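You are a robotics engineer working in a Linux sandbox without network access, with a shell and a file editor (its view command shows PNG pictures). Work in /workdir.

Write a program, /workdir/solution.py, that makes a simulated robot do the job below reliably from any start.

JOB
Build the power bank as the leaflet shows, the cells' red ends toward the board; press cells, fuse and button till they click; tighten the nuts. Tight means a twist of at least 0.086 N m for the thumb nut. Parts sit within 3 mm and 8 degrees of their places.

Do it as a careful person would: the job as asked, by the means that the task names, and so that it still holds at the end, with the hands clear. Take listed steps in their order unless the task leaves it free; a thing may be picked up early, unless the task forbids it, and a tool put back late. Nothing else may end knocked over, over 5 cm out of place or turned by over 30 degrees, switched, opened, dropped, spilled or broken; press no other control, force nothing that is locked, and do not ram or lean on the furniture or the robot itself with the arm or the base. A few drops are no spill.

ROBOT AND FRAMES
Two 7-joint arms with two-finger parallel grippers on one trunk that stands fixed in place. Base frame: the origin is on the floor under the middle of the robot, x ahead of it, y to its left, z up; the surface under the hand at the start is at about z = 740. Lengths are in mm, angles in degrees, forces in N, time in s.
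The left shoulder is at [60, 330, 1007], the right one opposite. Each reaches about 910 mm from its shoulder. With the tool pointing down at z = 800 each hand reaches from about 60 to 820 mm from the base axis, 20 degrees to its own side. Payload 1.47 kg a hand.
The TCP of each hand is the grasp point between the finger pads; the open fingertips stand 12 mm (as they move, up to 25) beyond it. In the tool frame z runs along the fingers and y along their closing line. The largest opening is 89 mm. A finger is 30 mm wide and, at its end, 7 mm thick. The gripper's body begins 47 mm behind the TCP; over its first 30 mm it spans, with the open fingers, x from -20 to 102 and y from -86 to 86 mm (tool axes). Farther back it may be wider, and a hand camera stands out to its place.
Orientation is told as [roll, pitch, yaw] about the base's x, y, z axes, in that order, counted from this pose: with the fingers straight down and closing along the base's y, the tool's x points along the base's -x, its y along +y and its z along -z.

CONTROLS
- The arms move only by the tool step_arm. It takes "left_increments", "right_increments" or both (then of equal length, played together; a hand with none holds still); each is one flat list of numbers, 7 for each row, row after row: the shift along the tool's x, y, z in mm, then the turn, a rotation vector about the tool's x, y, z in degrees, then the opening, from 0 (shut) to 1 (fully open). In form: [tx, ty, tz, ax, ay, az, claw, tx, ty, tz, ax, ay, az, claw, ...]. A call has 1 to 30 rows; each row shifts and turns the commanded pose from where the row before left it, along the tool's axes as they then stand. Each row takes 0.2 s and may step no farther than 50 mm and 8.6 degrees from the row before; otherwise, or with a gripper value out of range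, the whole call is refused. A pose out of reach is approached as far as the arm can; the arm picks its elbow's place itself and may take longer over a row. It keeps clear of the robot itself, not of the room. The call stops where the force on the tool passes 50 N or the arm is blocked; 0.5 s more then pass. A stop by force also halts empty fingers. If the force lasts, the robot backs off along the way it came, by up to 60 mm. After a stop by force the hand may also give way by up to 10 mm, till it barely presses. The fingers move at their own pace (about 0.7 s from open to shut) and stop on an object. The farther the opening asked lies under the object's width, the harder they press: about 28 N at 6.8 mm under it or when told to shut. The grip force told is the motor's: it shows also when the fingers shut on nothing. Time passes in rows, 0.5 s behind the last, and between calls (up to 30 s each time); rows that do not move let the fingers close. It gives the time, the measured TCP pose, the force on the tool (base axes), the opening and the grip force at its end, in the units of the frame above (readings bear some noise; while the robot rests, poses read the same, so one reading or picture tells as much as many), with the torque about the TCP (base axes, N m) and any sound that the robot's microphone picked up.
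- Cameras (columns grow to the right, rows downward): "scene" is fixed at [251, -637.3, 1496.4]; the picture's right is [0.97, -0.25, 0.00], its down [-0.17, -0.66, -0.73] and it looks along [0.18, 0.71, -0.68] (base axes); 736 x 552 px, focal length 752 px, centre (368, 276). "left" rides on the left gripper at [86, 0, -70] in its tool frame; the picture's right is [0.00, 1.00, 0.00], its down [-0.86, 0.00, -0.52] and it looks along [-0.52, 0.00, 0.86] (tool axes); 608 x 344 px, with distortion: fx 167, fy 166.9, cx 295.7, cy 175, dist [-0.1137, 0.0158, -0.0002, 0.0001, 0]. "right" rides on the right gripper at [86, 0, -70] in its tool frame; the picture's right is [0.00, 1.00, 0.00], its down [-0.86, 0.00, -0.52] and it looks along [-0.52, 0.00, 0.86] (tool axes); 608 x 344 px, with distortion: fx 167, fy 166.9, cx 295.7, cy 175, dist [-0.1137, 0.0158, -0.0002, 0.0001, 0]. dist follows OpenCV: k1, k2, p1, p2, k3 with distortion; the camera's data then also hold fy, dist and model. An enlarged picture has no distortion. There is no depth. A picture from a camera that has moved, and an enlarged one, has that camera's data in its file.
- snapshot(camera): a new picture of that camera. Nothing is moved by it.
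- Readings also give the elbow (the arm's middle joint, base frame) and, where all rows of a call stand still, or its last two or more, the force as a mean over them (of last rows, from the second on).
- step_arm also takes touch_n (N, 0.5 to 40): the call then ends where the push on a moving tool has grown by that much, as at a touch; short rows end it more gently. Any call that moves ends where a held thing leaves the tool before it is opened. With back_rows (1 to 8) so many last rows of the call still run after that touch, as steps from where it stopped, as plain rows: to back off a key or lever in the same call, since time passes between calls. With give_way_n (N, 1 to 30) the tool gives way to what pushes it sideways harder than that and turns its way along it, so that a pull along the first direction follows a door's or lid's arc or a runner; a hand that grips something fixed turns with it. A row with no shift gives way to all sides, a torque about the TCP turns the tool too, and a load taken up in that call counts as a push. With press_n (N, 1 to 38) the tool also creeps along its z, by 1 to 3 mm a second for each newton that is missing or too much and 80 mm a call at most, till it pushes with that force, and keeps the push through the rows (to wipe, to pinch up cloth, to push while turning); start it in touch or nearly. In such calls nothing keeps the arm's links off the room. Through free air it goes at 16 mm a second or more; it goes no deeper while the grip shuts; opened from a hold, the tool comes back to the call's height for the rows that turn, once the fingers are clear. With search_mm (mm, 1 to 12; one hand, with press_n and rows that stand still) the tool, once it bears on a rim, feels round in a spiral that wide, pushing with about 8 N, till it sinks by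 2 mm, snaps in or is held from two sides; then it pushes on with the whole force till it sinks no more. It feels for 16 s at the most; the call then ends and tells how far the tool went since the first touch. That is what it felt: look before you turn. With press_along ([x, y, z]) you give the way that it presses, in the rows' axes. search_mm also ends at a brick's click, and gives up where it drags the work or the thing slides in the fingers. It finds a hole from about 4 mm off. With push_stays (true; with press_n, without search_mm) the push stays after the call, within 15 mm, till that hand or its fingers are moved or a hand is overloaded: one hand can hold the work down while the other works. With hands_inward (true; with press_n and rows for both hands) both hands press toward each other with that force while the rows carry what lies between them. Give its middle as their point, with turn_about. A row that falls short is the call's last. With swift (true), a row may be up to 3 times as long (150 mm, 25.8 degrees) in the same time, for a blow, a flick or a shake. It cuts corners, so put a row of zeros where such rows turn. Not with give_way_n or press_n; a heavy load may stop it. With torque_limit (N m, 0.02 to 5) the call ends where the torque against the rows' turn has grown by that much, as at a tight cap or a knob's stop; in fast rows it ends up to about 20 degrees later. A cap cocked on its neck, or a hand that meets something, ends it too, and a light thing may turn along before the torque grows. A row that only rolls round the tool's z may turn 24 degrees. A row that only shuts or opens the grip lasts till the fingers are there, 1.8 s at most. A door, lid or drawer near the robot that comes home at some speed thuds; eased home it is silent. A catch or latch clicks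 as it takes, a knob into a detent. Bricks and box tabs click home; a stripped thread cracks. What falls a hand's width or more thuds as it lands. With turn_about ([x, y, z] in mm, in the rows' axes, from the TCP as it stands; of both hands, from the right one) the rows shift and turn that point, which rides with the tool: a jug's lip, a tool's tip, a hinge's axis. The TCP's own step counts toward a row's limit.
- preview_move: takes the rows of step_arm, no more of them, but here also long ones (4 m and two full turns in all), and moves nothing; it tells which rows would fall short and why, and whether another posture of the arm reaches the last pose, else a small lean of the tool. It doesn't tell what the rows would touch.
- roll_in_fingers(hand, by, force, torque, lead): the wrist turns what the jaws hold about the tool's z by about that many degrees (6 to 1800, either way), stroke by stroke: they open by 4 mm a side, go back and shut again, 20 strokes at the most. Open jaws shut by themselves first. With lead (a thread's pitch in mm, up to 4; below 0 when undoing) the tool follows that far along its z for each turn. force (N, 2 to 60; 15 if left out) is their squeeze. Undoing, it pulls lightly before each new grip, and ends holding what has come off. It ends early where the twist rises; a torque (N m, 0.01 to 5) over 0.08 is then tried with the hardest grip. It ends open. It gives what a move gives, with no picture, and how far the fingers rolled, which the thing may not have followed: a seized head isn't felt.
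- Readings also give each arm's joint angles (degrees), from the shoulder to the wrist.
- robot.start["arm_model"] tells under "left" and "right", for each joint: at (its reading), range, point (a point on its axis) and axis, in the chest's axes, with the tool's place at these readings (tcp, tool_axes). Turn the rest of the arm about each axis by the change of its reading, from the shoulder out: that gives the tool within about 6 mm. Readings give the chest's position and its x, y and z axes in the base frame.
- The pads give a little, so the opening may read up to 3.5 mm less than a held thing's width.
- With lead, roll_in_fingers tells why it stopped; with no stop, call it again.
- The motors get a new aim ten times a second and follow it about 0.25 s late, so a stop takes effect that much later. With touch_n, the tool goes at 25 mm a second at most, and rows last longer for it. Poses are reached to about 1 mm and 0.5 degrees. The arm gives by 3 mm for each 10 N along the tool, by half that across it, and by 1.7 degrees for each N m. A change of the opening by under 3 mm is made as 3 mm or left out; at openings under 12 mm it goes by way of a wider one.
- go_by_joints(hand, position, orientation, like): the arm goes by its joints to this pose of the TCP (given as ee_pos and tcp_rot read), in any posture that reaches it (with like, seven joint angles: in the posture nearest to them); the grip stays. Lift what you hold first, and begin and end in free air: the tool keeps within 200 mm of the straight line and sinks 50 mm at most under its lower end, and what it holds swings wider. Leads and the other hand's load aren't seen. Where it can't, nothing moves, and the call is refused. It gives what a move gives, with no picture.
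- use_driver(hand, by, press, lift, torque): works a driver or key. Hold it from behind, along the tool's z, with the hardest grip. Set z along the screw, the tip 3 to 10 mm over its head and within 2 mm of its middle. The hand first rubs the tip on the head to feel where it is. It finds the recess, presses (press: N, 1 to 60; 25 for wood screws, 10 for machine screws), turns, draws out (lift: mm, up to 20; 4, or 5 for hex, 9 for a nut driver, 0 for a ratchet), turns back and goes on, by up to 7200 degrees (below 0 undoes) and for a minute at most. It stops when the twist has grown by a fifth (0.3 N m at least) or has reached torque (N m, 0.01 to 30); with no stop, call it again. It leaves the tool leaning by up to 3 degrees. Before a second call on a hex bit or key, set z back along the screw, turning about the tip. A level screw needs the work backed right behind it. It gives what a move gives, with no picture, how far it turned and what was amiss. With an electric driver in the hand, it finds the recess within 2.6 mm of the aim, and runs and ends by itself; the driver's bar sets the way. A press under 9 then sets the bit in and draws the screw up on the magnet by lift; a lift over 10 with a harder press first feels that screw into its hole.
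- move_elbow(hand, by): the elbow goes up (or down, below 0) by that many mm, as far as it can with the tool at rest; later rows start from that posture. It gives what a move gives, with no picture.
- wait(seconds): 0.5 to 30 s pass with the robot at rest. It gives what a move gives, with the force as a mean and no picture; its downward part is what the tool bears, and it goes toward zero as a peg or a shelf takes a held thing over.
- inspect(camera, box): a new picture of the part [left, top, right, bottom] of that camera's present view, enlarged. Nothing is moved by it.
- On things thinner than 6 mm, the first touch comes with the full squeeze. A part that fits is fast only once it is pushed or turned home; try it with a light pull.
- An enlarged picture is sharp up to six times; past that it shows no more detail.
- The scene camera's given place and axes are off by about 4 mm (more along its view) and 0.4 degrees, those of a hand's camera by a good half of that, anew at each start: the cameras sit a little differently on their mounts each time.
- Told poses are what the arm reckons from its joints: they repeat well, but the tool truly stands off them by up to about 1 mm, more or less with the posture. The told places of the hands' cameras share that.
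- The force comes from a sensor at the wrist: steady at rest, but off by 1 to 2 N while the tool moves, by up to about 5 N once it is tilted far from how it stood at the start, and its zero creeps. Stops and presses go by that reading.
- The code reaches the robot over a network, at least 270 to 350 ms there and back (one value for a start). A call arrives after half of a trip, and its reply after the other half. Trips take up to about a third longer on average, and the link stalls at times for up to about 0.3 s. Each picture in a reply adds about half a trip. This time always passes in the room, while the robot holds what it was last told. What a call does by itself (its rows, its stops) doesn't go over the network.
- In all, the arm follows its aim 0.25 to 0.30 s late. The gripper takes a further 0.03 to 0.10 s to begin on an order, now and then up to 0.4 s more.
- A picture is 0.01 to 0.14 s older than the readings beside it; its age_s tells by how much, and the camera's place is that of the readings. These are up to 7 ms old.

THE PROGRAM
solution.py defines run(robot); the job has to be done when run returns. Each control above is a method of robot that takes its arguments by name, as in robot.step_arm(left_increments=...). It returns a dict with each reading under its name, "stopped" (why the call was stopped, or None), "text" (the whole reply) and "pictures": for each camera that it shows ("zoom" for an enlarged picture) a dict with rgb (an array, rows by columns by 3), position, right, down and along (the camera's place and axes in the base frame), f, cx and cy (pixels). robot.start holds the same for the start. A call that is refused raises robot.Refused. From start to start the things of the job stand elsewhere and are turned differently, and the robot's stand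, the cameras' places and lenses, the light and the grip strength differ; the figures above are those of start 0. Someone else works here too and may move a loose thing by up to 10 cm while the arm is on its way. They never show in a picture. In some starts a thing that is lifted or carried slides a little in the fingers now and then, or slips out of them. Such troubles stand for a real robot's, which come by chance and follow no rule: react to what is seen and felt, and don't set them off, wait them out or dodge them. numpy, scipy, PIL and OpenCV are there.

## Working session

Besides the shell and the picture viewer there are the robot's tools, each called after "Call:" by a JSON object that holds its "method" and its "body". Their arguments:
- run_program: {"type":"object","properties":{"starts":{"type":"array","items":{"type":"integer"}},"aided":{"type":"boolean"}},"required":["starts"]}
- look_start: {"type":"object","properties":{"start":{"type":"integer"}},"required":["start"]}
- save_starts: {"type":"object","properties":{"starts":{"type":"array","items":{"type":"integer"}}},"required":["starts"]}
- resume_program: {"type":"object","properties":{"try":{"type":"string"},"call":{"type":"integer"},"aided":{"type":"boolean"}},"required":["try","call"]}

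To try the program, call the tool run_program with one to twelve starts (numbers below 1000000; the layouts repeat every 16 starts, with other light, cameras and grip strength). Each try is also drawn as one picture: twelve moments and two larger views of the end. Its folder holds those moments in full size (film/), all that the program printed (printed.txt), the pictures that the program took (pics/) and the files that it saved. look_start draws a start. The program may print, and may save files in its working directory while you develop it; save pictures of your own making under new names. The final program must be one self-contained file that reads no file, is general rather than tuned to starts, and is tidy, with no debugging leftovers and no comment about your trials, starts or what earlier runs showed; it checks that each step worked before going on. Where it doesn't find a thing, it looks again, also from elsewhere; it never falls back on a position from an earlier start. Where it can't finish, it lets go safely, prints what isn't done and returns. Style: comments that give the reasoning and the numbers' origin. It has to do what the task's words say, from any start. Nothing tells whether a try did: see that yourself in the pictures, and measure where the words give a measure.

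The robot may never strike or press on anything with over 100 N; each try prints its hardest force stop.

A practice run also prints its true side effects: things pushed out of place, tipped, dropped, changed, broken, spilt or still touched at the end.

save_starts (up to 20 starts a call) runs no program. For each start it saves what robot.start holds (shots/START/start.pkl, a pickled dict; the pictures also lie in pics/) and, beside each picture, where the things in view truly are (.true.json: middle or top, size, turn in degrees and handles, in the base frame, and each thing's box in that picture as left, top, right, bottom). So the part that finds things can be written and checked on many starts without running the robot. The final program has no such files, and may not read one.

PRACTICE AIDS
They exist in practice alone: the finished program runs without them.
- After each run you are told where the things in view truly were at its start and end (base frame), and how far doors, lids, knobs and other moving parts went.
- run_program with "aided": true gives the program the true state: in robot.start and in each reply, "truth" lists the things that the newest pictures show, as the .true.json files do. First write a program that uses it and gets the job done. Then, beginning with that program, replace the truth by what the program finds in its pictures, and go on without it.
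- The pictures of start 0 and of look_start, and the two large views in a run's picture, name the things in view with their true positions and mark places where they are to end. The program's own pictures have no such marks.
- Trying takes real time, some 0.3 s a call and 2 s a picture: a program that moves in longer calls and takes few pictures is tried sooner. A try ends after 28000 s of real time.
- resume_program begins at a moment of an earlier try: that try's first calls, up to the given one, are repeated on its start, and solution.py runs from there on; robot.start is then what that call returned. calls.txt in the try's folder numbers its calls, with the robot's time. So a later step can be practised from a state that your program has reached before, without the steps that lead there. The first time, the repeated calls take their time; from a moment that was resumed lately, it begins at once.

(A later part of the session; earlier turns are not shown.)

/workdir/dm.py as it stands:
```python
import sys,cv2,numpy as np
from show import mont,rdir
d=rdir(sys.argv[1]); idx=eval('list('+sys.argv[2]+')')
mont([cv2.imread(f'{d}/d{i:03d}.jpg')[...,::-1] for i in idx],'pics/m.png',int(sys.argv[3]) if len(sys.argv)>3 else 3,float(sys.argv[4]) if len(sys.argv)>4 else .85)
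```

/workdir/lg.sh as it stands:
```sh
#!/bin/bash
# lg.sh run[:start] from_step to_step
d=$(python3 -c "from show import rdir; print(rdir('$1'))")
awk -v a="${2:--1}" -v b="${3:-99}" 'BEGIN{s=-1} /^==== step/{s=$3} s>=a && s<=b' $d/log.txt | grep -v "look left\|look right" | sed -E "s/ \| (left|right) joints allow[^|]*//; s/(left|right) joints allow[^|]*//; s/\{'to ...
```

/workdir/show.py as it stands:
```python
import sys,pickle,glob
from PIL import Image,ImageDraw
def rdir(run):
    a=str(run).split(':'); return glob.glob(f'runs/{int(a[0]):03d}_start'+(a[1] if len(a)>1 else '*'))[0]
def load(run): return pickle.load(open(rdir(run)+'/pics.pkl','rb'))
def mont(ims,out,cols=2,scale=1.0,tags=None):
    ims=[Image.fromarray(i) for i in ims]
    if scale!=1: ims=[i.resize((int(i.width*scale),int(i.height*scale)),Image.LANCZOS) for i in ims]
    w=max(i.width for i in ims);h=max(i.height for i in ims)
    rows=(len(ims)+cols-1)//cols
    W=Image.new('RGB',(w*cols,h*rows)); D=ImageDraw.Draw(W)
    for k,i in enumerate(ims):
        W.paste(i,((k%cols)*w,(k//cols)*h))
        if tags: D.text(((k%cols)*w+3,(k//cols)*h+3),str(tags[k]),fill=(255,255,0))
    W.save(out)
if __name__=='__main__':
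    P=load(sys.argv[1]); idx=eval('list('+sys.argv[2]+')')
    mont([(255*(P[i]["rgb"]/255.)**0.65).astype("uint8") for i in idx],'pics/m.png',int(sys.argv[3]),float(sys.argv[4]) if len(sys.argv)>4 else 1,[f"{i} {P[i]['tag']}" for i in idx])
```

```bash
cd /workdir && cat sol/06_bench.py && sed -n 1,200p sol/05_kit.py
```

```text
# ---------------------------------------------------------------- the bench

def square(middle, half):
    return np.array(middle) + [(x, y, 0) for x in (-half, half) for y in (-half, half)]


class Bench:
    """What views from high up tell: the table's edges, the leaflet's foot, free places and likely parts."""
    LOW, HIGH = (160, -400), (860, 400)  # all that the arms reach in front of the robot

    def __init__(self, views):
        self.views, self.leads = views, {}
        self.plan = plan = Plan(views, self.LOW, self.HIGH, TABLE_Z, 2)
        table = cv2.medianBlur((plan.layer("table") > 0.5).astype(np.uint8), 3)
        self.room = cv2.distanceTransform(table, cv2.DIST_L2, 3) * plan.step
        count, labels, stats, _ = cv2.connectedComponentsWithStats((self.room > 6).astype(np.uint8))
        if count < 2:
            raise Stuck("the table is not in view")
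        areas = stats[1:, cv2.CC_STAT_AREA]
        wide = np.isin(labels, 1 + np.flatnonzero(areas > 0.1 * areas.max())).astype(np.uint8)
        self.top = cv2.fillConvexPoly(np.zeros(table.shape, np.float32), cv2.convexHull(cv2.findNonZero(wide)), 1)
        self.last_x = self.LOW[0] + plan.step * (len(table) - table[::-1].argmax(0))  # where the table is last seen

    def case_guess(self):
        """The case is the long grey thing on a wooden jig."""
        pattern = [Patch("grey", 1, 216, 50), Patch("grey", -1, 224, 56, border=8),
                   Patch("wood", 0.5, 224, 56, border=6)]
        found = Plan(self.views, self.LOW, self.HIGH, TABLE_Z + 20, 3).match(pattern, 0.9, 250)
        return at(*found[0][1][:2], TABLE_Z, found[0][2] - 90) if found else None

    def leaflet_foot(self, case):
        """The leaflet stands behind the case and hides the table from its foot on."""
        ys = self.LOW[1] + self.plan.step * np.arange(len(self.last_x))
        return np.percentile(self.last_x[np.abs(ys - case[1, 3]) < 200], 10)

    def on_table(self, points):
        return self.plan.read(self.top, points) > 0.5

    def leads_for(self, kind, leaflet_x):
        """Where such parts seem to lie, but for the leaflet's pictures. The list is kept, to follow a lead once."""
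        if kind.name not in self.leads:
            least = 0.25 if kind.tint == "green" else 0.45  # under glare, dark green looks much like the table
            found = []
            for _, T, _ in sightings(kind, self.views, self.LOW, self.HIGH, TABLE_Z, 2, least):
                point = T[:3, 3]
                new = all(span(point, p) > 15 for p in found)
                if new and point[0] < leaflet_x - 5 and self.on_table(square(point, 8)).any():
                    found.append(point)
            if kind.model is PLATE:  # they share their colour with the circuit board
                found.sort(key=lambda p: any(span(p, board) < 38 for board in self.leads_for(BOARDS, leaflet_x)[:1]))
            self.leads[kind.name] = found
        return self.leads[kind.name]


class Relief:
    """How high things stand round a part, told from their colours in a view from above."""
    # For each colour, the height of the tallest loose thing that has it.
    HEIGHTS = {"table": 0, "wood": 7.2, "black": 8, "brass": 12, "orange": 12,
               "red": 20, "blue": 20, "clear": 20, "green": 28}
    UNKNOWN = 40

    def __init__(self, view, kind, T, bench, table_z, built, slots):
        self.plan = plan = Plan([view], T[:2, 3] - 90, T[:2, 3] + 90, table_z, 1)
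        shares = np.array([plan.layer(t) for t in self.HEIGHTS] + [np.full(plan.known.shape, 0.4)])
        heights = np.array([*self.HEIGHTS.values(), self.UNKNOWN], np.float32)[shares.argmax(0)]
        places = np.stack(np.indices(heights.shape), -1) + plan.low
        for slot in slots:  # the plates' rack is thicker than the jig and the tray
            heights[(shares.argmax(0) == 1) & (np.linalg.norm(places - slot[:2], axis=-1) < 45)] = 12
        heights[~bench.on_table(places) | ~plan.known] = 0
        itself = cv2.dilate(silhouette(kind.model, T, view).astype(np.uint8), np.ones((5, 5), np.uint8))
        heights[sample(itself, plan.pixels[0]) > 0] = 0
        heights = cv2.morphologyEx(heights, cv2.MORPH_OPEN, np.ones((3, 3), np.uint8))  # blended colours along edges
        broad = cv2.morphologyEx(heights, cv2.MORPH_OPEN, np.ones((9, 9), np.uint8))
        heights[(heights == self.UNKNOWN) & (broad < self.UNKNOWN)] = 12  # screw heads and highlights
        # The power bank is known better from its models than from its colours.
        solids = [carry(P, solid.vertices()) for model, P in built for solid in model.solids]
        for corners in sorted(solids, key=lambda c: c[:, 2].max()):
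            hull = cv2.convexHull(np.round((corners[:, :2] - plan.low)[:, ::-1] * 16).astype(np.int32))
            cv2.fillConvexPoly(heights, hull, float(corners[:, 2].max() - table_z), shift=4)
        self.heights = heights + table_z
        free = (heights < 1) & bench.on_table(places)
        self.distances = cv2.distanceTransform(free.astype(np.uint8), cv2.DIST_L2, 3)

    def room(self, point):
        """How far the nearest thing is from this place."""
        return float(self.plan.read(self.distances, point[None])[0])

    def buried(self, points):
        """Which of these points lie under the surface of something."""
        rows, columns = np.clip(np.round(points[:, :2] - self.plan.low).astype(int), 0, len(self.heights) - 2).T
        heights = self.heights[rows, columns]
        return (heights > points[:, 2]) & (heights > self.plan.z + 1)


@cache
def finger_soles(width, opening, margin):
    """Points, 1.5 mm apart, on the undersides of the fingers and on the way that they close along."""
    points, inner = [], width / 2 + 1
    for rise, thickness in ((0, 7.5), (4, 9.5), (8, 12), (13, 16), (30, 40)):  # a finger thickens from its tip up
        outer = opening / 2 + thickness + margin
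        ys = np.linspace(inner, outer, int((outer - inner) / 1.5) + 2)
        points += [(x, side * y, fingertip(width) - rise)
                   for x in np.linspace(-15 - margin, 15 + margin, 21) for y in ys for side in (-1, 1)]
        inner = outer
    return np.array(points)


# ---------------------------------------------------------------- the kit and the leaflet

@dataclass
class Rest:
    """A way in which a part can lie: the axis that is up, the one along its length, and its size from above."""
    up: np.ndarray
    along: np.ndarray
    length: float
    width: float
    round: bool = False
    ground: str = "table"  # what it most likely lies on

    def axes(self, yaw):
        return turn(z=yaw) @ frame(self.along, self.up).T


@dataclass
class Grip:
    """A way to hold a part: to seat it, to turn it upright by way of the other hand, or just to shift it."""
    use: str
    up: np.ndarray      # the part's axis that points at the hand
    across: np.ndarray  # the one along which the fingers close
    width: float
    middles: tuple      # where the fingers' middle may lie along across x up, the best first
    tips: tuple         # where their tips may lie along up, the best first
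    then: "Grip" = None  # how the other hand takes over a part that is turned
    aside: float = 0.0  # where the middle of the width lies along across
    cost: float = 0.0   # for being less sure than others

    def holds(self):
        """The tool's poses in the part's frame, each with a cost."""
        side = np.cross(self.across, self.up)
        for middle in self.middles:
            for rank, tip in enumerate(self.tips):
                place = middle * side + (tip + fingertip(self.width)) * self.up + self.aside * self.across
                for x in (side, -side):
                    if self.then is None or x @ self.then.up < 0:  # the other hand comes from the side without a camera
                        cost = self.cost + (abs(middle) - abs(self.middles[0])) / 20 + rank * 0.3
                        yield pose(place, frame(x, -self.up)), cost


@dataclass(eq=False)
class Kind:
    name: str
    model: Model
    tint: str
    rests: list
    grips: list
    turns: int          # how many turns about z leave it the same
    slack: float        # a part that stops higher than this over its seat has missed its guides
    forces: tuple = ()  # pushes to try, one after the other, till it clicks
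    axis: np.ndarray = None  # if it is round about one
    stand: float = 0.0       # how high over the table its stand holds it upright

    def shown(self, T):
        """The model of what can be seen of it when it is left to itself at T."""
        return SLOTTED_PLATE if self.model is PLATE and T[2, 2] > 0.9 else self.model

    def symmetries(self):
        return [at(yaw=360 * i / self.turns) for i in range(self.turns)]

    def upright(self, T):
        """A lying round part looks the same however it is rolled: the roll that its rests and grips reckon with."""
        if self.axis is None or abs(T[2, :3] @ self.axis) > 0.7:
            return T
        along = T[:3, :3] @ self.axis
        return pose(T[:3, 3], frame(along, UP - along[2] * along) @ frame(self.axis, X if self.axis[2] else UP).T)

    def level(self, T):
        """The nearest pose in which it lies flat."""
        T = self.upright(T)
        up = T[:3, np.abs(T[2, :3]).argmax()]
        return pose(T[:3, 3], swivel(up * np.sign(up[2]), UP) @ T[:3, :3])

    def released(self, T):
        """The pose to let it go in: turned toward a rest by 15 degrees at most, from where it falls by itself."""
        T = self.upright(T)
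        ups = [(sign * T[:3, :3] @ rest.up, rest.ground == "table") for rest in self.rests for sign in (1, -1)]
        way = rotation_vector(swivel(max(ups, key=lambda up: up[0][2] + 0.3 * up[1])[0], UP))
        return pose(T[:3, 3], turn(*unit(way) * min(np.linalg.norm(way), 15)) @ T[:3, :3])

    def makeshifts(self, T):
        """Grips for shifting a part that leans by over 10 degrees: on its highest corner, from above."""
        body, leans = self.model.solids[0].vertices(), all(abs(T[2, :3] @ rest.up) < 0.985 for rest in self.rests)
        for across in (X, Y, UP) if leans else ():
            slope, extent = T[2, :3] @ across, self.model.corners @ across
            if abs(slope) < 0.5 and np.ptp(extent) < OPEN - 10:
                up = unit(T[2, :3] - slope * across)
                top = body[(body @ up).argmax()]
                middles = 0.6 * top @ np.cross(across, up) + np.array(both_ways(6, 11))
                tips = top @ up - np.minimum([14, 9, 6, 4, 2.5], np.ptp(body @ up) - 0.7)
                yield Grip("shift", up, across, np.ptp(extent), tuple(middles), tuple(tips),
                           aside=(extent.min() + extent.max()) / 2, cost=4 * abs(slope))

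    def foot(self, T):
        return carry(T, self.model.corners)[:, 2].min()


def swivel(a, b):
    """The least rotation that takes direction a to b."""
    normal = np.cross(a, b)
    return turn(*unit(normal) * np.degrees(np.arctan2(np.linalg.norm(normal), a @ b)))


def both_ways(*distances):
    return (0, *distances, *(-d for d in distances))


def plate_kind(tip):
    seat = Grip("seat", UP, Y, 3.1, (0,), (tip,))
    return Kind("contact plate", PLATE, "green", [Rest(UP, X, 49, 5, ground="wood"), Rest(Y, X, 49, 24)],
                [seat, Grip("turn", Y, X, 49, (-11,), (-0.8,), seat),
                 Grip("shift", Y, X, 49, both_ways(10, 20), (-0.8,)),
                 Grip("shift", Y, UP, 24, both_ways(10, 20, 30), (-0.8,))], 2, 3.0, stand=3.0)


# A finger is 30 mm wide. To be turned, a part is held so that it sticks out beside the fingers
# by 5 to 9 mm, and the other hand takes it 1.5 mm less deep than that. A round part that has
# fallen upside down is turned twice: first onto its side, then upright. The task gives 6 to 30 N
# for push fits; the pushes rise step by step, so that no part gets much more than it needs.
PLATES = plate_kind(5.5)
END_PLATE = plate_kind(8.5)  # the fingers don't fit between the case's corner posts, so they stay over its rim
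CELLS = Kind("cell", CELL, "blue", [Rest(UP, X, 60, 18)],
             [Grip("seat", UP, Y, CELL_D, both_ways(6, 12), (-2.8, -1.4)),
              Grip("shift", UP, Y, CELL_D, (18, -18, 26, -26), (-2.8, -1.4)),
              Grip("shift", UP, X, 64.8, both_ways(10), (-3, 0))], 1, 4.0, (14, 22, 30, 36), X)
CLAMPS = Kind("cell clamp", CLAMP, "grey", [Rest(UP, X, 49, 14), Rest(Y, X, 49, 7.4)],
              [Grip("seat", UP, Y, 14, both_ways(5), (-2.2,)),
               Grip("shift", UP, Y, 14, both_ways(12, 20, 26), (-2.2, 0)),
               Grip("shift", UP, X, 49, both_ways(8, 15), (-2.2, 0)),
               # It is so long that the other hand fits between the fingers that hold its ends.
               Grip("turn", Y, X, 49, (-11,), (-3, 1), Grip("seat", UP, Y, 14, (0,), (-2.2,))),
               Grip("shift", Y, UP, 7.4, both_ways(12, 20, 26), (-3, 1))], 2, 2.5)
BOARDS = Kind("circuit board", BOARD, "green", [Rest(UP, X, 46, 46)],
              [Grip("seat", UP, X, 16, (4,), (5.5,)),  # by the switch, clear of the fuse's holder
               Grip("shift", UP, X, 16, (12, 18), (5.5,)), Grip("shift", UP, Y, 30, both_ways(8, 14), (5.5,), aside=7),
               Grip("shift", UP, X, 21.7, (-24, -28), (5.5,), aside=1)], 1, 2.0)
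FUSE_SEAT = Grip("seat", UP, X, 19, (11,), (0.5,))  # the fingers stand aside, clear of the case's wall
FUSES = Kind("fuse", FUSE, "orange", [Rest(Y, X, 19, 11)],
             [FUSE_SEAT, Grip("turn", Y, X, 19, (-16,), (-1.8,), FUSE_SEAT),
              Grip("shift", Y, X, 19, both_ways(8, 14), (-1.8,)),
              Grip("shift", Y, X, 19, both_ways(8, 14), (0,), cost=2),
              # Askew by more than this, the pads meet its blades and flick it away.
              *(Grip("shift", Y, turn(y=angle) @ X, 20.7, both_ways(8), (-1.8,), cost=1.2) for angle in (-15, 15))],
             2, 8.0, (22, 28, 34))
CAP_SEAT = Grip("seat", UP, Y, 13, (0,), (1,))
CAPS = Kind("button cap", CAP, "red", [Rest(X, UP, 16, 13), Rest(UP, X, 13, 13, True)],
            [CAP_SEAT, Grip("shift", UP, Y, 13, both_ways(6, 11), (1,)),
             Grip("turn", X, Y, 13, (15.5,), (-4, -2), CAP_SEAT), Grip("shift", X, Y, 13, both_ways(8, 15), (-4, -2)),
             Grip("shift", X, UP, 16, both_ways(8, 14), (-4, 1)),
             Grip("turn", -UP, Y, 13, (13.5,), (-4, 0), Grip("shift", X, UP, 16, (0,), (2.8,))),
             Grip("shift", -UP, Y, 13, both_ways(6), (-4, 1))], 24, 2.8, (10, 16, 24), UP)
COVERS = Kind("cover", COVER, "clear", [Rest(UP, X, 224, 56)],
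              [Grip("seat", UP, Y, 56, both_ways(15, 30), (-1.5,))], 1, 2.5, stand=14.0)
NUTS = Kind("thumb nut", NUT, "brass", [Rest(UP, X, 16, 16, True), Rest(X, UP, 11, 16)],
            [Grip("seat", UP, Y, 15.8, (0,), (-2.5, 0)), Grip("shift", UP, Y, 15.8, (6, -6, 11, -11), (-2.5, 2)),
             Grip("turn", X, Y, 15.8, (14.8,), (-4.5, -2), Grip("shift", UP, Y, 15.8, (0,), (1.6,))),
             Grip("shift", X, Y, 15.8, both_ways(8, 14), (-4.5, -2)),
             Grip("shift", X, UP, 11, both_ways(8, 14), (-4.5, 0)),
             Grip("turn", -UP, Y, 15.8, (13.5,), (-4,), Grip("shift", X, UP, 11, (0,), (2.8,))),
             Grip("shift", -UP, Y, 15.8, both_ways(6), (-4, -1))],
            24, 5.2, axis=UP)  # its thread starts 4 mm over its seat

BOARD_SEAT = at(0, BOARD_Y, BOARD_Z + 1, -90)
# The fuse's holder lies outside of the pegs that bear the board. So under a push the board tips about the line
# along two pegs' shoulders (this frame's y axis), till a corner meets the floor.
BOARD_HINGE, BOARD_TIP = at(11.6, -76.2, BOARD_Z, -25.9), 11
COVER_TOP = RIM + 5
STUD = Model([rod(0, 0, 4, (COVER_TOP - 3, STUD_TOP), "brass", rounding=(0, 1))], 0.5)


@dataclass(eq=False)
class Step:
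    kind: Kind
    seat: np.ndarray        # the part's pose in the case
    lowest_tip: float = 0.0  # where the fingers must let it drop, how far down they may go
    widest: float = np.inf   # how far from the case's middle line the fingers may stand without meeting its wall
    inset: float = 0.0       # how far toward the case's -x the shut fingers push on it, to clear the wall


# The leaflet's order. It leaves free whether the fuse or the cap comes first.
STEPS = [*(Step(PLATES, at(0, y, FLOOR + 12)) for y in PLATE_Y[:2]),
         Step(END_PLATE, at(0, PLATE_Y[2], FLOOR + 12), RIM + 0.3),
         *(Step(CELLS, at(x, y, FLOOR + CELL_D / 2, -90), RIM + 0.5, inset=x / 6) for y in BAY_Y for x in BAY_X),
         *(Step(CLAMPS, at(0, y, CELL_TOP + 3.7)) for y in BAY_Y),
         Step(BOARDS, BOARD_SEAT),
         Step(FUSES, BOARD_SEAT @ at(0.8, 16.8, 8.8 + 5.2), widest=12, inset=3),
         Step(CAPS, BOARD_SEAT @ at(0, 0, 13 + 8)),
         Step(COVERS, at(0, 0, RIM + 2.5, -90)),
         *(Step(NUTS, at(x, y, COVER_TOP + 5.5)) for x, y in STUDS)]


# ---------------------------------------------------------------- finding and measuring parts

def sightings(kind, views, low, high, table_z, step, least):
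    """Places that look like such a part from above, best first: (score, pose, rest)."""
    found = []
    for rest in kind.rests:
        heights = kind.model.corners @ rest.up
        plan = Plan(views, low, high, table_z + 0.75 * np.ptp(heights), step, kind.tint)
```

```bash
cd /workdir && W=200 ./lg.sh 39:63 375 470 | head -90; python3 dm.py 39:63 '[167,169,172,174]' 2 1
```

```text
(no output)
```

View /workdir/pics/m.png

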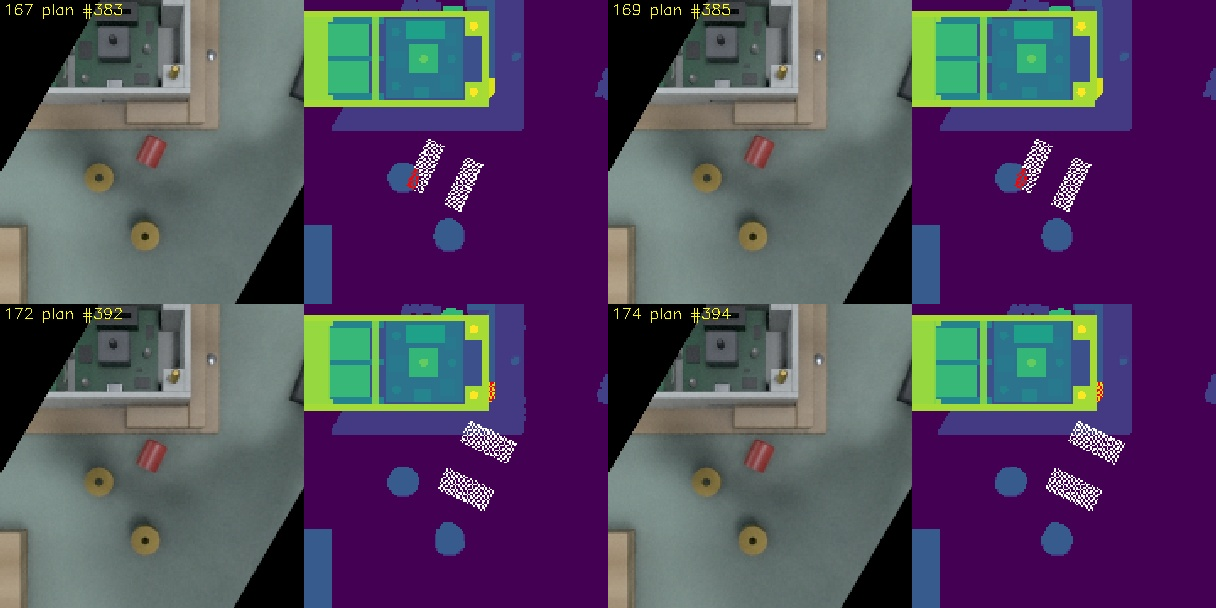

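```bash
cd /workdir && cat lg.sh; grep -n "cap\|plan\|SETBACK\|measure\|drop" runs/039_start63/log.txt | tail -120 | cut -c1-220
```

```text
#!/bin/bash
# lg.sh run[:start] from_step to_step
d=$(python3 -c "from show import rdir; print(rdir('$1'))")
awk -v a="${2:--1}" -v b="${3:-99}" 'BEGIN{s=-1} /^==== step/{s=$3} s>=a && s<=b' $d/log.txt | grep -v "look left\|look right" | sed -E "s/ \| (left|right) joints allow[^|]*//; s/(left|right) joints allow[^|]*//; s/\{'touch_n': 3\}/T3/; s/, / /g" | cut -c1-${W:-230}
636:  @ plan right shift 15.01 21.6 [352.93  12.39 772.71] -116.02 [d179]
639:  @ SETBACK the fingers met something on the way down 
645:  @ cap end [np.float64(0.9996710190369458), np.float64(0.9025076184606073)] 129.02 110.16 
646:  @ cap end [np.float64(-0.015385287789292766), np.float64(0.4197009898781599)] 22.49 28.83 
647:  @ spot button cap [352.71  12.51 746.11 -19.93 -88.39 -19.93] 0.75 [d180]
648:  @ spot button cap [352.71  12.51 746.11 -19.93 -88.39 -19.93] 0.75 [d181]
649:  @ plan right shift 17.11 19.2 [352.7   12.51 772.34] -115.42 [d182]
652:  @ cap end [np.float64(0.015824714728464136), np.float64(-0.41875384335232785), np.float64(0.026518418716497898)] 22.92 31.46 
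653:  @ measure [352.75  12.51 746.7  -20.58 -88.27 -20.59] [352.79  12.48 746.7  -20.57 -88.27 -20.57] 0.88 0.93 [d183]
654:  @ plan right shift 17.11 19.2 [352.79  12.48 772.92] -116.23 [d184]
657:  @ SETBACK the fingers met something on the way down 
663:  @ cap end [np.float64(0.999523029018837), np.float64(0.9054964731320498)] 124.41 102.59 
664:  @ cap end [np.float64(-0.01991649531328102), np.float64(0.4140695016387674)] 23.87 29.0 
665:  @ spot button cap [353.    12.42 746.39 113.55 -25.01 113.53] 0.66 [d185]
666:  @ spot button cap [353.    12.42 746.39 113.55 -25.01 113.53] 0.66 [d186]
667:  @ plan right shift 17.74 16.2 [353.    12.41 769.59] 155.16 [d187]
670:  @ cap end [np.float64(-0.0192876580470424), np.float64(0.41452130697345047), np.float64(0.4893628810648279)] 25.19 26.8 
671:  @ measure [352.99  12.66 746.83 113.28 -25.41 113.27] [352.92  12.71 746.83 113.27 -25.42 113.26] 0.74 0.84 [d188]
672:  @ plan right shift 17.95 18.6 [352.92  12.71 770.03] 154.7 [d189]
677:  @ SETBACK the fingers met something on the way down 
683:  @ cap end [np.float64(0.9995159952507534), np.float64(0.9023461248931317)] 116.03 97.12 
684:  @ cap end [np.float64(-0.02027042013454338), np.float64(0.4205003126380303)] 25.15 30.6 
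685:  @ spot button cap [352.77  12.43 746.29 113.16 -25.57 113.16] 0.74 [d190]
686:  @ spot button cap [352.77  12.43 746.29 113.16 -25.57 113.16] 0.74 [d191]
687:  @ plan right shift 15.08 21.6 [346.75  -0.21 772.52] -115.47 [d192]
690:  @ cap end [np.float64(-0.020578742601577257), np.float64(0.4190039496702652), np.float64(-0.021267762015065434)] 25.37 30.6 
691:  @ measure [352.85  12.38 746.46 112.69 -26.26 112.7 ] [352.86  12.37 746.46 112.68 -26.29 112.69] 0.91 0.94 [d193]
692:  @ plan right shift 15.28 21.6 [346.66  -0.18 772.69] -116.27 [d194]
695:  @ SETBACK the fingers met something on the way down 
701:  @ cap end [np.float64(0.999918802685279), np.float64(0.897097390618602)] 125.82 106.21 
702:  @ cap end [np.float64(-0.018749438519825534), np.float64(0.4196319852946883)] 28.77 32.5 
703:  @ spot button cap [352.92  12.55 746.33 113.5  -25.06 113.5 ] 0.73 [d195]
704:  @ spot button cap [352.92  12.55 746.33 113.5  -25.06 113.5 ] 0.73 [d196]
705:  @ plan right turn 17.88 16.2 [338.86  19.08 769.53] -24.9 [d197]
708:  @ cap end [np.float64(-0.020281145256608957), np.float64(0.4169028761904342), np.float64(-0.5596537404338595)] 37.71 45.72 
709:  @ measure [352.9   12.27 746.61 -20.27 -88.27 -20.29] [352.28  12.56 746.59 -20.29 -88.27 -20.32] 0.87 0.92 [d198]
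710:  @ plan right shift 18.22 19.2 [346.19  -0.04 772.82] -115.9 [d199]
713:  @ cap end [np.float64(0.01730334167369997), np.float64(-0.41910741087260306), np.float64(0.02173141991399161)] 28.59 36.15 
714:  @ measure [352.68  12.66 746.54 -20.32 -88.32 -20.32] [352.67  12.67 746.54 -20.35 -88.31 -20.36] 0.86 0.94 [d200]
715:  @ plan right shift 20.11 19.2 [358.8   25.25 772.76] -115.96 [d201]
718:  @ cap end [np.float64(0.019111368620527057), np.float64(-0.4166791001416031), np.float64(0.02379852638671176)] 28.56 33.95 
719:  @ measure [352.91  12.44 746.58 112.59 -26.45 112.56] [353.    12.39 746.59 112.63 -26.41 112.59] 0.91 0.95 [d202]
720:  @ plan right turn 17.87 16.2 [339.12  19.28 769.79] -26.39 [d203]
725:  @ SETBACK the fingers met something on the way down 
731:  @ cap end [np.float64(0.9995892783098133), np.float64(0.9030697713893648)] 125.33 103.26 
732:  @ cap end [np.float64(-0.017565027035069486), np.float64(0.420111720006585)] 23.83 27.72 
733:  @ spot button cap [352.86  12.55 746.19 113.27 -25.41 113.27] 0.73 [d204]
734:  @ spot button cap [352.86  12.55 746.19 113.27 -25.41 113.27] 0.73 [d205]
735:  @ plan right shift 19.95 16.2 [352.86  12.55 769.39] 154.71 [d206]
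738:  @ cap end [np.float64(-0.01740728788290171), np.float64(0.42056382275238763), np.float64(0.48994289819136916)] 24.06 26.68 
739:  @ measure [352.9   12.66 746.36 113.25 -25.43 113.27] [352.89  12.68 746.36 113.24 -25.45 113.25] 0.76 0.84 [d207]
740:  @ plan right shift 19.85 16.2 [352.88  12.68 769.56] 154.67 [d208]
743:  @ SETBACK the fingers met something on the way down 
749:  @ cap end [np.float64(0.9996297302136393), np.float64(0.902049264789347)] 118.81 95.69 
750:  @ cap end [np.float64(-0.016648394722248785), np.float64(0.4225545096920919)] 25.01 29.23 
751:  @ spot button cap [352.82  12.28 746.44 113.19 -25.53 113.19] 0.75 [d209]
752:  @ spot button cap [352.82  12.28 746.44 113.19 -25.53 113.19] 0.75 [d210]
753:  @ plan right shift 18.52 19.2 [346.81  -0.36 772.66] -115.42 [d211]
756:  @ cap end [np.float64(-0.016405740823556596), np.float64(0.42168753792542213), np.float64(-0.02349939395084253)] 25.0 29.12 
757:  @ measure [352.84  12.34 746.34 112.91 -25.94 112.93] [352.85  12.36 746.34 112.9  -25.95 112.92] 0.92 0.95 [d212]
758:  @ plan right shift 17.92 19.2 [346.73  -0.23 772.57] -115.89 [d213]
761:  @ SETBACK the fingers met something on the way down 
767:  @ cap end [np.float64(0.9995391952717606), np.float64(0.9022258859447175)] 126.54 104.33 
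768:  @ cap end [np.float64(-0.01879839484800772), np.float64(0.42288492603113853)] 23.96 28.32 
769:  @ spot button cap [352.94  12.26 746.42 113.23 -25.47 113.23] 0.74 [d214]
770:  @ spot button cap [352.94  12.26 746.42 113.23 -25.47 113.23] 0.74 [d215]
771:  @ plan right turn 23.68 16.2 [338.94  18.9  769.62] -25.35 [d216]
774:  @ cap end [np.float64(-0.019956728936927425), np.float64(0.4215550698265642), np.float64(-0.5597636746514841)] 31.4 42.19 
775:  @ measure [352.97  12.21 746.53 113.13 -25.72 113.02] [352.97  12.2  746.53 113.12 -25.74 113.01] 0.89 0.94 [d217]
776:  @ plan right turn 23.48 16.2 [339.02  18.89 769.74] -25.64 [d218]
779:  @ SETBACK the fingers met something on the way down 
785:  @ cap end [np.float64(0.9999803416192766), np.float64(0.8950712181163966)] 115.17 96.11 
786:  @ cap end [np.float64(-0.015694773845271643), np.float64(0.4210199512367806)] 26.93 32.42 
787:  @ spot button cap [352.52  12.59 746.2  113.16 -25.57 113.16] 0.73 [d219]
788:  @ spot button cap [352.52  12.59 746.2  113.16 -25.57 113.16] 0.73 [d220]
789:  @ plan right shift 23.11 19.2 [352.52  12.59 772.43] -115.47 [d221]
792:  @ cap end [np.float64(-0.016935656539884766), np.float64(0.4188802059406415), np.float64(-0.028765783796413834)] 27.12 31.63 
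793:  @ measure [352.76  12.53 746.37 112.69 -26.26 112.7 ] [352.8   12.54 746.38 112.71 -26.23 112.72] 0.92 0.94 [d222]
794:  @ plan right shift 20.11 19.2 [358.98  25.1  772.6 ] -116.21 [d223]
797:  @ cap end [np.float64(-0.01740525850502512), np.float64(0.4194568011177107), np.float64(-0.016262760502613827)] 27.1 31.45 
798:  @ measure [352.83  12.46 746.57 112.84 -26.03 112.86] [352.86  12.44 746.58 112.85 -26.02 112.87] 0.93 0.95 [d224]
799:  @ plan right shift 23.21 19.2 [352.85  12.44 772.8 ] -115.97 [d225]
802:  @ cap end [np.float64(-0.016919513840500663), np.float64(0.41926329752914876), np.float64(-0.018749485975138848)] 27.08 31.9 
803:  @ measure [352.76  12.47 746.53 112.69 -26.24 112.72] [352.78  12.45 746.54 112.7  -26.23 112.73] 0.92 0.94 [d226]
804:  @ plan right shift 23.31 19.2 [352.77  12.45 772.76] -116.21 [d227]
807:  @ SETBACK the fingers met something on the way down 
813:  @ cap end [np.float64(0.9996163102690615), np.float64(0.8981857202609848)] 118.24 101.59 
814:  @ cap end [np.float64(-0.018865063502143786), np.float64(0.4228939534395745)] 24.96 30.77 
815:  @ spot button cap [352.73  12.35 746.15 113.22 -25.49 113.22] 0.77 [d228]
816:  @ spot button cap [352.73  12.35 746.15 113.22 -25.49 113.22] 0.77 [d229]
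817:  @ plan right shift 23.74 19.2 [346.73  -0.3  772.37] -115.37 [d230]
820:  @ cap end [np.float64(-0.01731311018533279), np.float64(0.4234251555889862), np.float64(-0.010210115340278252)] 25.34 33.28 
821:  @ measure [352.54  12.38 746.39 -20.37 -88.35 -20.36] [352.42  12.41 746.39 -20.49 -88.33 -20.48] 0.87 0.96 [d231]
822:  @ plan right shift 24.02 19.2 [346.25  -0.16 772.61] -116.12 [d232]
825:  @ SETBACK the fingers met something on the way down 
831:  @ cap end [np.float64(0.9995224801289577), np.float64(0.9059067260854837)] 127.28 106.73 
832:  @ cap end [np.float64(-0.020975622798752886), np.float64(0.41324428907051597)] 24.66 30.65 
833:  @ spot button cap [352.76  12.53 746.32 113.41 -25.21 113.4 ] 0.76 [d233]
834:  @ spot button cap [352.76  12.53 746.32 113.41 -25.21 113.4 ] 0.76 [d234]
835:  @ plan right shift 20.01 19.2 [358.69  25.21 772.54] -115.07 [d235]
838:  @ cap end [np.float64(-0.020880201088685962), np.float64(0.4120690957761945), np.float64(-0.029671167394757503)] 24.54 31.15 
839:  @ measure [352.78  12.43 746.65 -20.4  -88.33 -20.4 ] [352.7   12.44 746.64 -20.41 -88.33 -20.41] 0.89 0.95 [d236]
840:  @ plan right shift 26.05 16.2 [352.7   12.44 769.84] 153.97 [d237]
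843:  @ cap end [np.float64(0.016250557230734278), np.float64(-0.41735789133739615), np.float64(-0.4947817245968675)] 27.0 29.26 
844:  @ measure [352.54  13.05 746.73 113.06 -25.48 113.32] [353.26  12.77 746.72 113.1  -25.41 113.37] 0.77 0.82 [d238]
845:  @ plan right shift 20.91 19.2 [359.19  25.45 772.94] -115.32 [d239]
848:  @ cap end [np.float64(-0.021269773658558026), np.float64(0.41140353076909375), np.float64(-0.02373722182984514)] 24.29 30.18 
849:  @ measure [352.86  12.49 746.37 112.87 -25.99 112.89] [352.88  12.49 746.38 112.87 -25.99 112.89] 0.93 0.94 [d240]
850:  @ plan right shift 20.31 19.2 [359.    25.08 772.6 ] -115.94 [d241]
853:  @ SETBACK the fingers met something on the way down 
859:  @ cap end [np.float64(0.9995822837775178), np.float64(0.9029444320769264)] 121.17 100.43 
860:  @ cap end [np.float64(-0.017889852483179355), np.float64(0.42080558053571954)] 26.19 31.52 
861:  @ spot button cap [352.95  12.51 746.28 113.39 -25.22 113.4 ] 0.75 [d242]
862:  @ spot button cap [352.95  12.51 746.28 113.39 -25.22 113.4 ] 0.75 [d243]
863:  @ plan right shift 25.84 16.2 [352.95  12.51 769.48] 154.92 [d244]
866:  @ cap end [np.float64(-0.017631845314514272), np.float64(0.42116371845615125), np.float64(0.4900714502296073)] 24.8 26.22 
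867:  @ measure [353.04  12.8  746.61 113.22 -25.48 113.23] [353.03  12.84 746.61 113.23 -25.47 113.24] 0.77 0.84 [d245]
868:  @ plan right shift 25.95 16.2 [353.02  12.84 769.81] 154.65 [d246]
871:  @ SETBACK the fingers met something on the way down 
872:GAVE UP the button cap could not be fitted
```

```bash
cd /workdir && cat x39.py; sed -n 200,389p sol/05_kit.py
```

```text
_V = _variant(12)
STEPS[:] = [STEPS[i] for i in ((0, 1, 2) if _V < 5 else (0, 1, 3, 4, 7, 9, 10, 11) if _V < 9 else (9, 10, 11))]
_look_in = Job.look_in
def _li(self, arm, step, S):
    seen = _D.__dict__.setdefault('dropped', []); key = id(step); kind = step.kind
    if seen.count(key) >= (1 if 5 <= _V < 9 else 2) or kind in (COVERS, NUTS) or (_V >= 5 and kind.model is PLATE) or (5 <= _V < 9 and kind is BOARDS): return _look_in(self, arm, step, S)
    seen.append(key); rng = np.random.default_rng(); _D.step_t = _D.t
    goal = arm.above(arm.case @ step.seat @ S @ inverse(arm.held.pose))
    beside = self.beside_case(arm, goal); way = unit(beside[:3, 3] - goal[:3, 3]); d = rng.uniform(0, 32)
    self.go(arm, beside); start = arm.aim
    path = [at(*(way * x)) @ goal for x in (d + 25, d + 5, d - 12, d - 24)]
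    poses, rows = [arm.aim] + path, []
    for i, s in enumerate(inverse(a) @ b for a, b in zip(poses, poses[1:])):
        rows += [float(v) for v in (*s[:3, 3], *rotation_vector(s[:3, :3]), 0 if i < 3 else (arm.opening + 10) / OPEN)]
    arm.read(arm.robot.step_arm(**{arm.hand + '_increments': rows})); arm.aim = arm.tool
    arm.grip(min(arm.opening + 8, OPEN))
    place = goal[:3, 3].copy(); _say('INJECTED DROP', kind.name, d, place)
    raise Setback("it slipped out of the fingers", place)
Job.look_in = _li
_do = Job.do
def _d(self, step):
    _D.step_t = _D.t
    try: _do(self, step)
    except Stuck as e:
        print('GAVE UP', step.kind.name, e); _say('GAVE UP', e)
        if 'dev: time' in str(e) or step.kind is BOARDS: raise
        self.let_go(step); STEPS.remove(step)
Job.do = _d
_spot = Job.spot
def _s(self, step, point, arms):
    if _D.t - _D.step_t > STEP_MAX: raise Stuck('dev: step too long')
    return _spot(self, step, point, arms)
Job.spot = _s
STEP_MAX = 380
        plan = Plan(views, low, high, table_z + 0.75 * np.ptp(heights), step, kind.tint)
        pattern = blot(kind.tint, rest.ground, rest.length, rest.width, rest.round)
        for score, point, yaw in plan.match(pattern, least, max(12, rest.length / 2)):
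            found.append((score, pose((*point[:2], table_z - heights.min()), rest.axes(yaw)), rest))
    return sorted(found, key=lambda f: -f[0])


def on_sight_line(T, view, rises):
    return [pose(view.slide(T[:3, 3], T[2, 3] + rise), T[:3, :3]) for rise in rises]


def recognise(kind, T, rest, views):
    """Fits a sighting in the first of the views, trying each way round and each height that it might lie at."""
    model, options, views = kind.shown(T), [], [view.bare() for view in views]
    spin = 0 if rest.round else 12 if rest.length < 100 else 3
    along = frame(T[:3, :3] @ rest.along, UP)
    # The plan tells the direction of a long part only, and never which end is which.
    yaw_step = 360 if rest.round else 180 if rest.length > 1.6 * rest.width else 90 if rest.length > 20 else 30
    for yaw in range(0, 360, yaw_step):
        guess = pose(T[:3, 3], turn(z=yaw) @ T[:3, :3])
        for reach, step, width, some in ((6, 1.5, 1.5, views[:1]), (3, 1, 1.0, views[:1]), (2, 0.7, 0.8, views)):
            guess, _ = search(model, around(guess, (reach + rest.length / 25, reach, 0, 0, 0, spin * reach / 6),
                                            (step, step, 1, 1, 1, max(spin, 1) * step / 6), along), some, width)
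            rises = np.arange(0, 52, 1.5) + T[2, 3] - guess[2, 3]  # from the table up to the kit's top
            guess, score = search(model, on_sight_line(guess, views[0], rises), views, width)
        options.append((score, guess))
    return max(options, key=lambda o: o[0])[1]


def measure(kind, T, views, table_z):
    """Fits a part that lies near T, flat or leaning on something, in views from several places."""
    model, views = kind.shown(T), [view for view in views if view.inside(view.project(T[:3, 3]), 15)] or views
    tilts = [0 if abs(T[2, i]) > 0.7 or (kind.axis is not None and kind.axis[i]) else 27 for i in range(3)]
    axes = T[:3, :3]
    leaning, _ = search(model, around(T, (0, 0, 0, *tilts), (1, 1, 1, 4.5, 4.5, 4.5), axes), views, 1.2)
    leaning, _ = search(model, around(leaning, (2, 2, 3, *np.sign(tilts) * 3), (1, 1, 1, 3, 3, 3), axes), views, 0.8)
    leaning = max((refine(model, P, views, (2, 2, 2, 4, 4, 4)) for P in (leaning, T)), key=lambda fit: fit.match)
    flat = refine(model, kind.level(T), views, (2, 2, 2, 0.1, 0.1, 4))
    fits = [(leaning.match - 0.08, leaning), (flat.match, flat)]  # a freer fit matches better by chance alone
    # Most likely it lies on the table, whose height was felt, or on its stand.
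    sink = kind.foot(flat.pose) - table_z - (kind.stand if T[2, 2] > 0.9 else 0)
    if abs(sink) < 8:  # the case's floor is higher than that
        lying, = on_sight_line(flat.pose, views[0], [-sink])
        lying, _ = search(model, around(lying, (1.5, 1.5, 0, 0, 0, 0), (0.5,) * 6), views, 0.6)
        lying = refine(model, lying, views, (2, 2, 0.25, 0.1, 0.1, 4))
        fits.append((lying.match + 0.1, lying))
    fit = max(fits, key=lambda f: f[0])[1]
    way_round = {CAPS: hole_down, NUTS: collar_down, COVERS: hole_ahead}.get(kind)
    fit.pose = kind.upright(way_round(fit.pose, views) if way_round else fit.pose)
    return fit


def parts_near(kind, point, views, table_z):
    """Fits of what looks like such a part in any of the views, the likeliest and nearest first."""
    reach, step = (130, 2) if kind is COVERS else (85, 1)
    low, high = point[:2] - reach, point[:2] + reach
    found = [(score - span(T[:3, 3], point) / 100, T, rest, view) for view in views
             for score, T, rest in sightings(kind, [view], low, high, table_z, step, 0.35)[:6]]
    found.sort(key=lambda f: -f[0])
    for _ in range(4):
        same = [span(f[1][:3, 3], found[0][1][:3, 3]) < 10 for f in found]
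        rivals = {id(rest): (T, rest, view) for (_, T, rest, view), near in zip(found[::-1], same[::-1]) if near}
        found = [f for f, near in zip(found, same) if not near]
        fits = [measure(kind, recognise(kind, T, rest, sorted(views, key=lambda v: v is not view)), views, table_z)
                for T, rest, view in rivals.values()]
        if fits:
            yield max(fits, key=lambda fit: fit.match)


def near_seat(kind, seat, views, table_z):
    """The fit of a part that may stand in this seat, though not yet home."""
    half = kind.slack / 2
    T, _ = search(kind.shown(seat), around(raised(seat, half), (2, 2, half + 1, 0, 0, 0), (0.7,) * 6), views, 0.8)
    return measure(kind, T, views, table_z)


def tumbled(kind, case, point, views, table_z):
    """Fits of parts that lean at any angle in the case. Such a part lies where all views show its colour; from
    there, ever smaller random steps bring its silhouette to cover that colour, and then its edges to match."""
    def scattered(poses, reach):
        more = np.repeat(poses, 800 // len(poses), 0)
        more = nudged(more, random.normal(0, reach, (len(more), 6)) * [1, 1, 1, 3, 3, 3])
        lowest = (more[:, 2, :3] @ body.vertices().T).min(1)
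        more[:, 2, 3] = np.maximum(more[:, 2, 3], table_z + FLOOR - 1 - lowest)
        return np.vstack([poses, more])

    def polished(T):
        for reach in (1.2, 0.6):
            T, _ = search(kind.model, scattered([T], reach), views, 0.9 * reach)
        return refine(kind.model, T, views, (2, 2, 2, 4, 4, 4))

    body, random = kind.model.solids[0], np.random.default_rng(0)
    grid = np.stack(np.mgrid[-35:36:2, -70:71:2, 10:66:2], -1) + [0, carry(inverse(case), point)[1], 0]
    grid = carry(case, grid)
    pixels = [view.project(grid) for view in views]
    labels, _ = ndimage.label(np.all([(sample(view.tint(body.tint), uv) > 0.4) & ~view.covered(uv, body.tint)
                                      for view, uv in zip(views, pixels)], 0))
    sizes = np.bincount(labels.ravel())[1:]
    for label in [i + 1 for i in np.argsort(-sizes)[:2] if sizes[i] > 15]:
        middle = grid[labels == label].mean(0)
        canvases = [Canvas(view, middle, body.tint) for view in views]
        poses = np.array([pose(middle, axes) for axes in Rotation.random(2000, random).as_matrix()])
        for reach in np.geomspace(4, 0.4, 12):
            best = poses[np.argsort(-sum(canvas.scores(body, poses) for canvas in canvases))[:round(10 * reach)]]
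            poses = scattered(best, reach)
        centre = at(*body.vertices().mean(0))  # a half turn about it leaves the silhouette the same
        flips = [best[0] @ centre @ pose(axes=turn(*180 * axis)) @ inverse(centre) for axis in (0 * X, X, Y, UP)]
        yield measure(kind, max(map(polished, flips), key=lambda fit: fit.match).pose, views, table_z)


def hole_down(T, views):
    """The cap's pose with its hole at -z. Only that dark spot tells its ends apart."""
    facing = [T[:3, 2] @ unit(view.camera[:3, 3] - T[:3, 3]) for view in views]
    best = np.abs(facing).argmax()
    end, view = np.sign(facing[best]), views[best]
    if abs(facing[best]) < 0.25:
        return T
    spot, face = (np.median(sample(view.rgb[..., 0], view.project(carry(T, rod(0, 0, d, (0, 0)).corners(8 * end)))))
                  for d in (2, 8))
    note("cap end", facing, spot, face)  # dev
    return T if (spot < 0.8 * face) == (end < 0) else T @ pose(axes=turn(x=180))


def collar_down(T, views):
    """A standing nut's pose with its collar at -z. Upside down, its hole's rim lies on the collar, 1.8 mm over
    the wide face, and so a slanting view shows it off that face's middle."""
    if abs(T[2, 2]) < 0.7:
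        return T
    upright, over = sorted((T, T @ at(z=1.8) @ pose(axes=turn(x=180))), key=lambda P: -P[2, 2])
    view = min(views, key=lambda v: unit(v.camera[:3, 3] - T[:3, 3])[2])
    body, _ = search(NUT_BODY, around(upright, (1.5, 1.5, 0, 0, 0, 0), (0.3,) * 6), [view], 0.5)
    body = refine(NUT_BODY, body, [view], (1, 1, 0.01, 0.01, 0.01, 0.01), windows=(0.6, 0.4, 0.3)).pose

    def rim_contrast(rise):
        outside, inside = (sample(view.rgb[..., 0], view.project(carry(body, rod(0, 0, d, (0, 0)).corners(5.5 + rise))))
                           for d in (5.6, 3.7))
        return np.log((outside + 5) / (inside + 5)).mean()

    rise = max(np.arange(-1.5, 3.6, 0.25), key=rim_contrast)
    note("collar", rise)  # dev
    return over if rise > 1.1 else upright  # a little over halfway, since most nuts stand upright


def hole_ahead(T, views):
    """The cover's pose with the button's hole at +x: there its tint is missing in every view."""
    def tinted(P):
        ring = carry(P, rod(-BOARD_Y, 0, 8, (0, 0)).corners(0))
        return max(sample(view.tint("clear"), view.project(ring)).mean() for view in views)
    return min((T, T @ at(yaw=180)), key=tinted)


def spill(kind, T, views, tint):
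    """How much of this colour lies just outside of the part's outline, on each of its sides."""
    outlines = [Outline(kind.shown(T), T, view) for view in views]
    sides = np.concatenate([o.sides for o in outlines])
    outside = np.concatenate([sample(o.view.tint(tint), o.uv + 2 * o.scale * o.normal) for o in outlines])
    return [outside[sides == side].mean() for side in range(6) if (sides == side).sum() >= 5] or [1.0]


def over_case(case, point, margin=0):
    """Whether the point lies within the case's outline of 56 by 224 mm."""
    return bool((np.abs(carry(inverse(case), point)[:2]) < np.add((28, 112), margin)).all())


def genuine(kind, fit, views, table_z, built):
    """Whether a fit is the loose part itself, and not a piece of something else of its colour.
    The limits lie low, since glare and shadow may cost a true part half of its edges and of its colour."""
    T = fit.pose
    if fit.match < 0.35 or colour_share(kind, T, views) < 0.4:
        return False
    if any(model.contains(carry(inverse(P) @ T, kind.model.points * 0.7)).mean() > 0.12 for model, P in built):
        return False
    if over_case(built[0][1], T[:3, 3], 10):  # all else that is there is known, but may share the part's colour
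        return fit.match > 0.45 and kind.foot(T) > table_z + JIG_TOP - 2
    if max(spill(kind, T, views, kind.tint)) > 0.5:
        return False
    if kind is CLAMPS:  # the bars of the cover's stand look alike through the cover
        return min(spill(kind, T, views, "clear")) < 0.5 or kind.foot(T) > table_z + COVERS.stand
    if kind.model is PLATE and fit.match < 0.65:  # a piece of the circuit board looks like a plate
        board = next(parts_near(BOARDS, T[:3, 3], views, table_z), None)
        return board is None or board.match < 0.35 or span(board.pose[:3, 3], T[:3, 3]) > 30
    return True


def colour_share(kind, T, views):
    """How much of the part's outline is filled with its colour, in the view with the least glare."""
    masks = [silhouette(kind.model, T, view) for view in views]
    return max(float(view.tint(kind.tint)[mask].sum()) / max(mask.sum(), 1) for view, mask in zip(views, masks))
```

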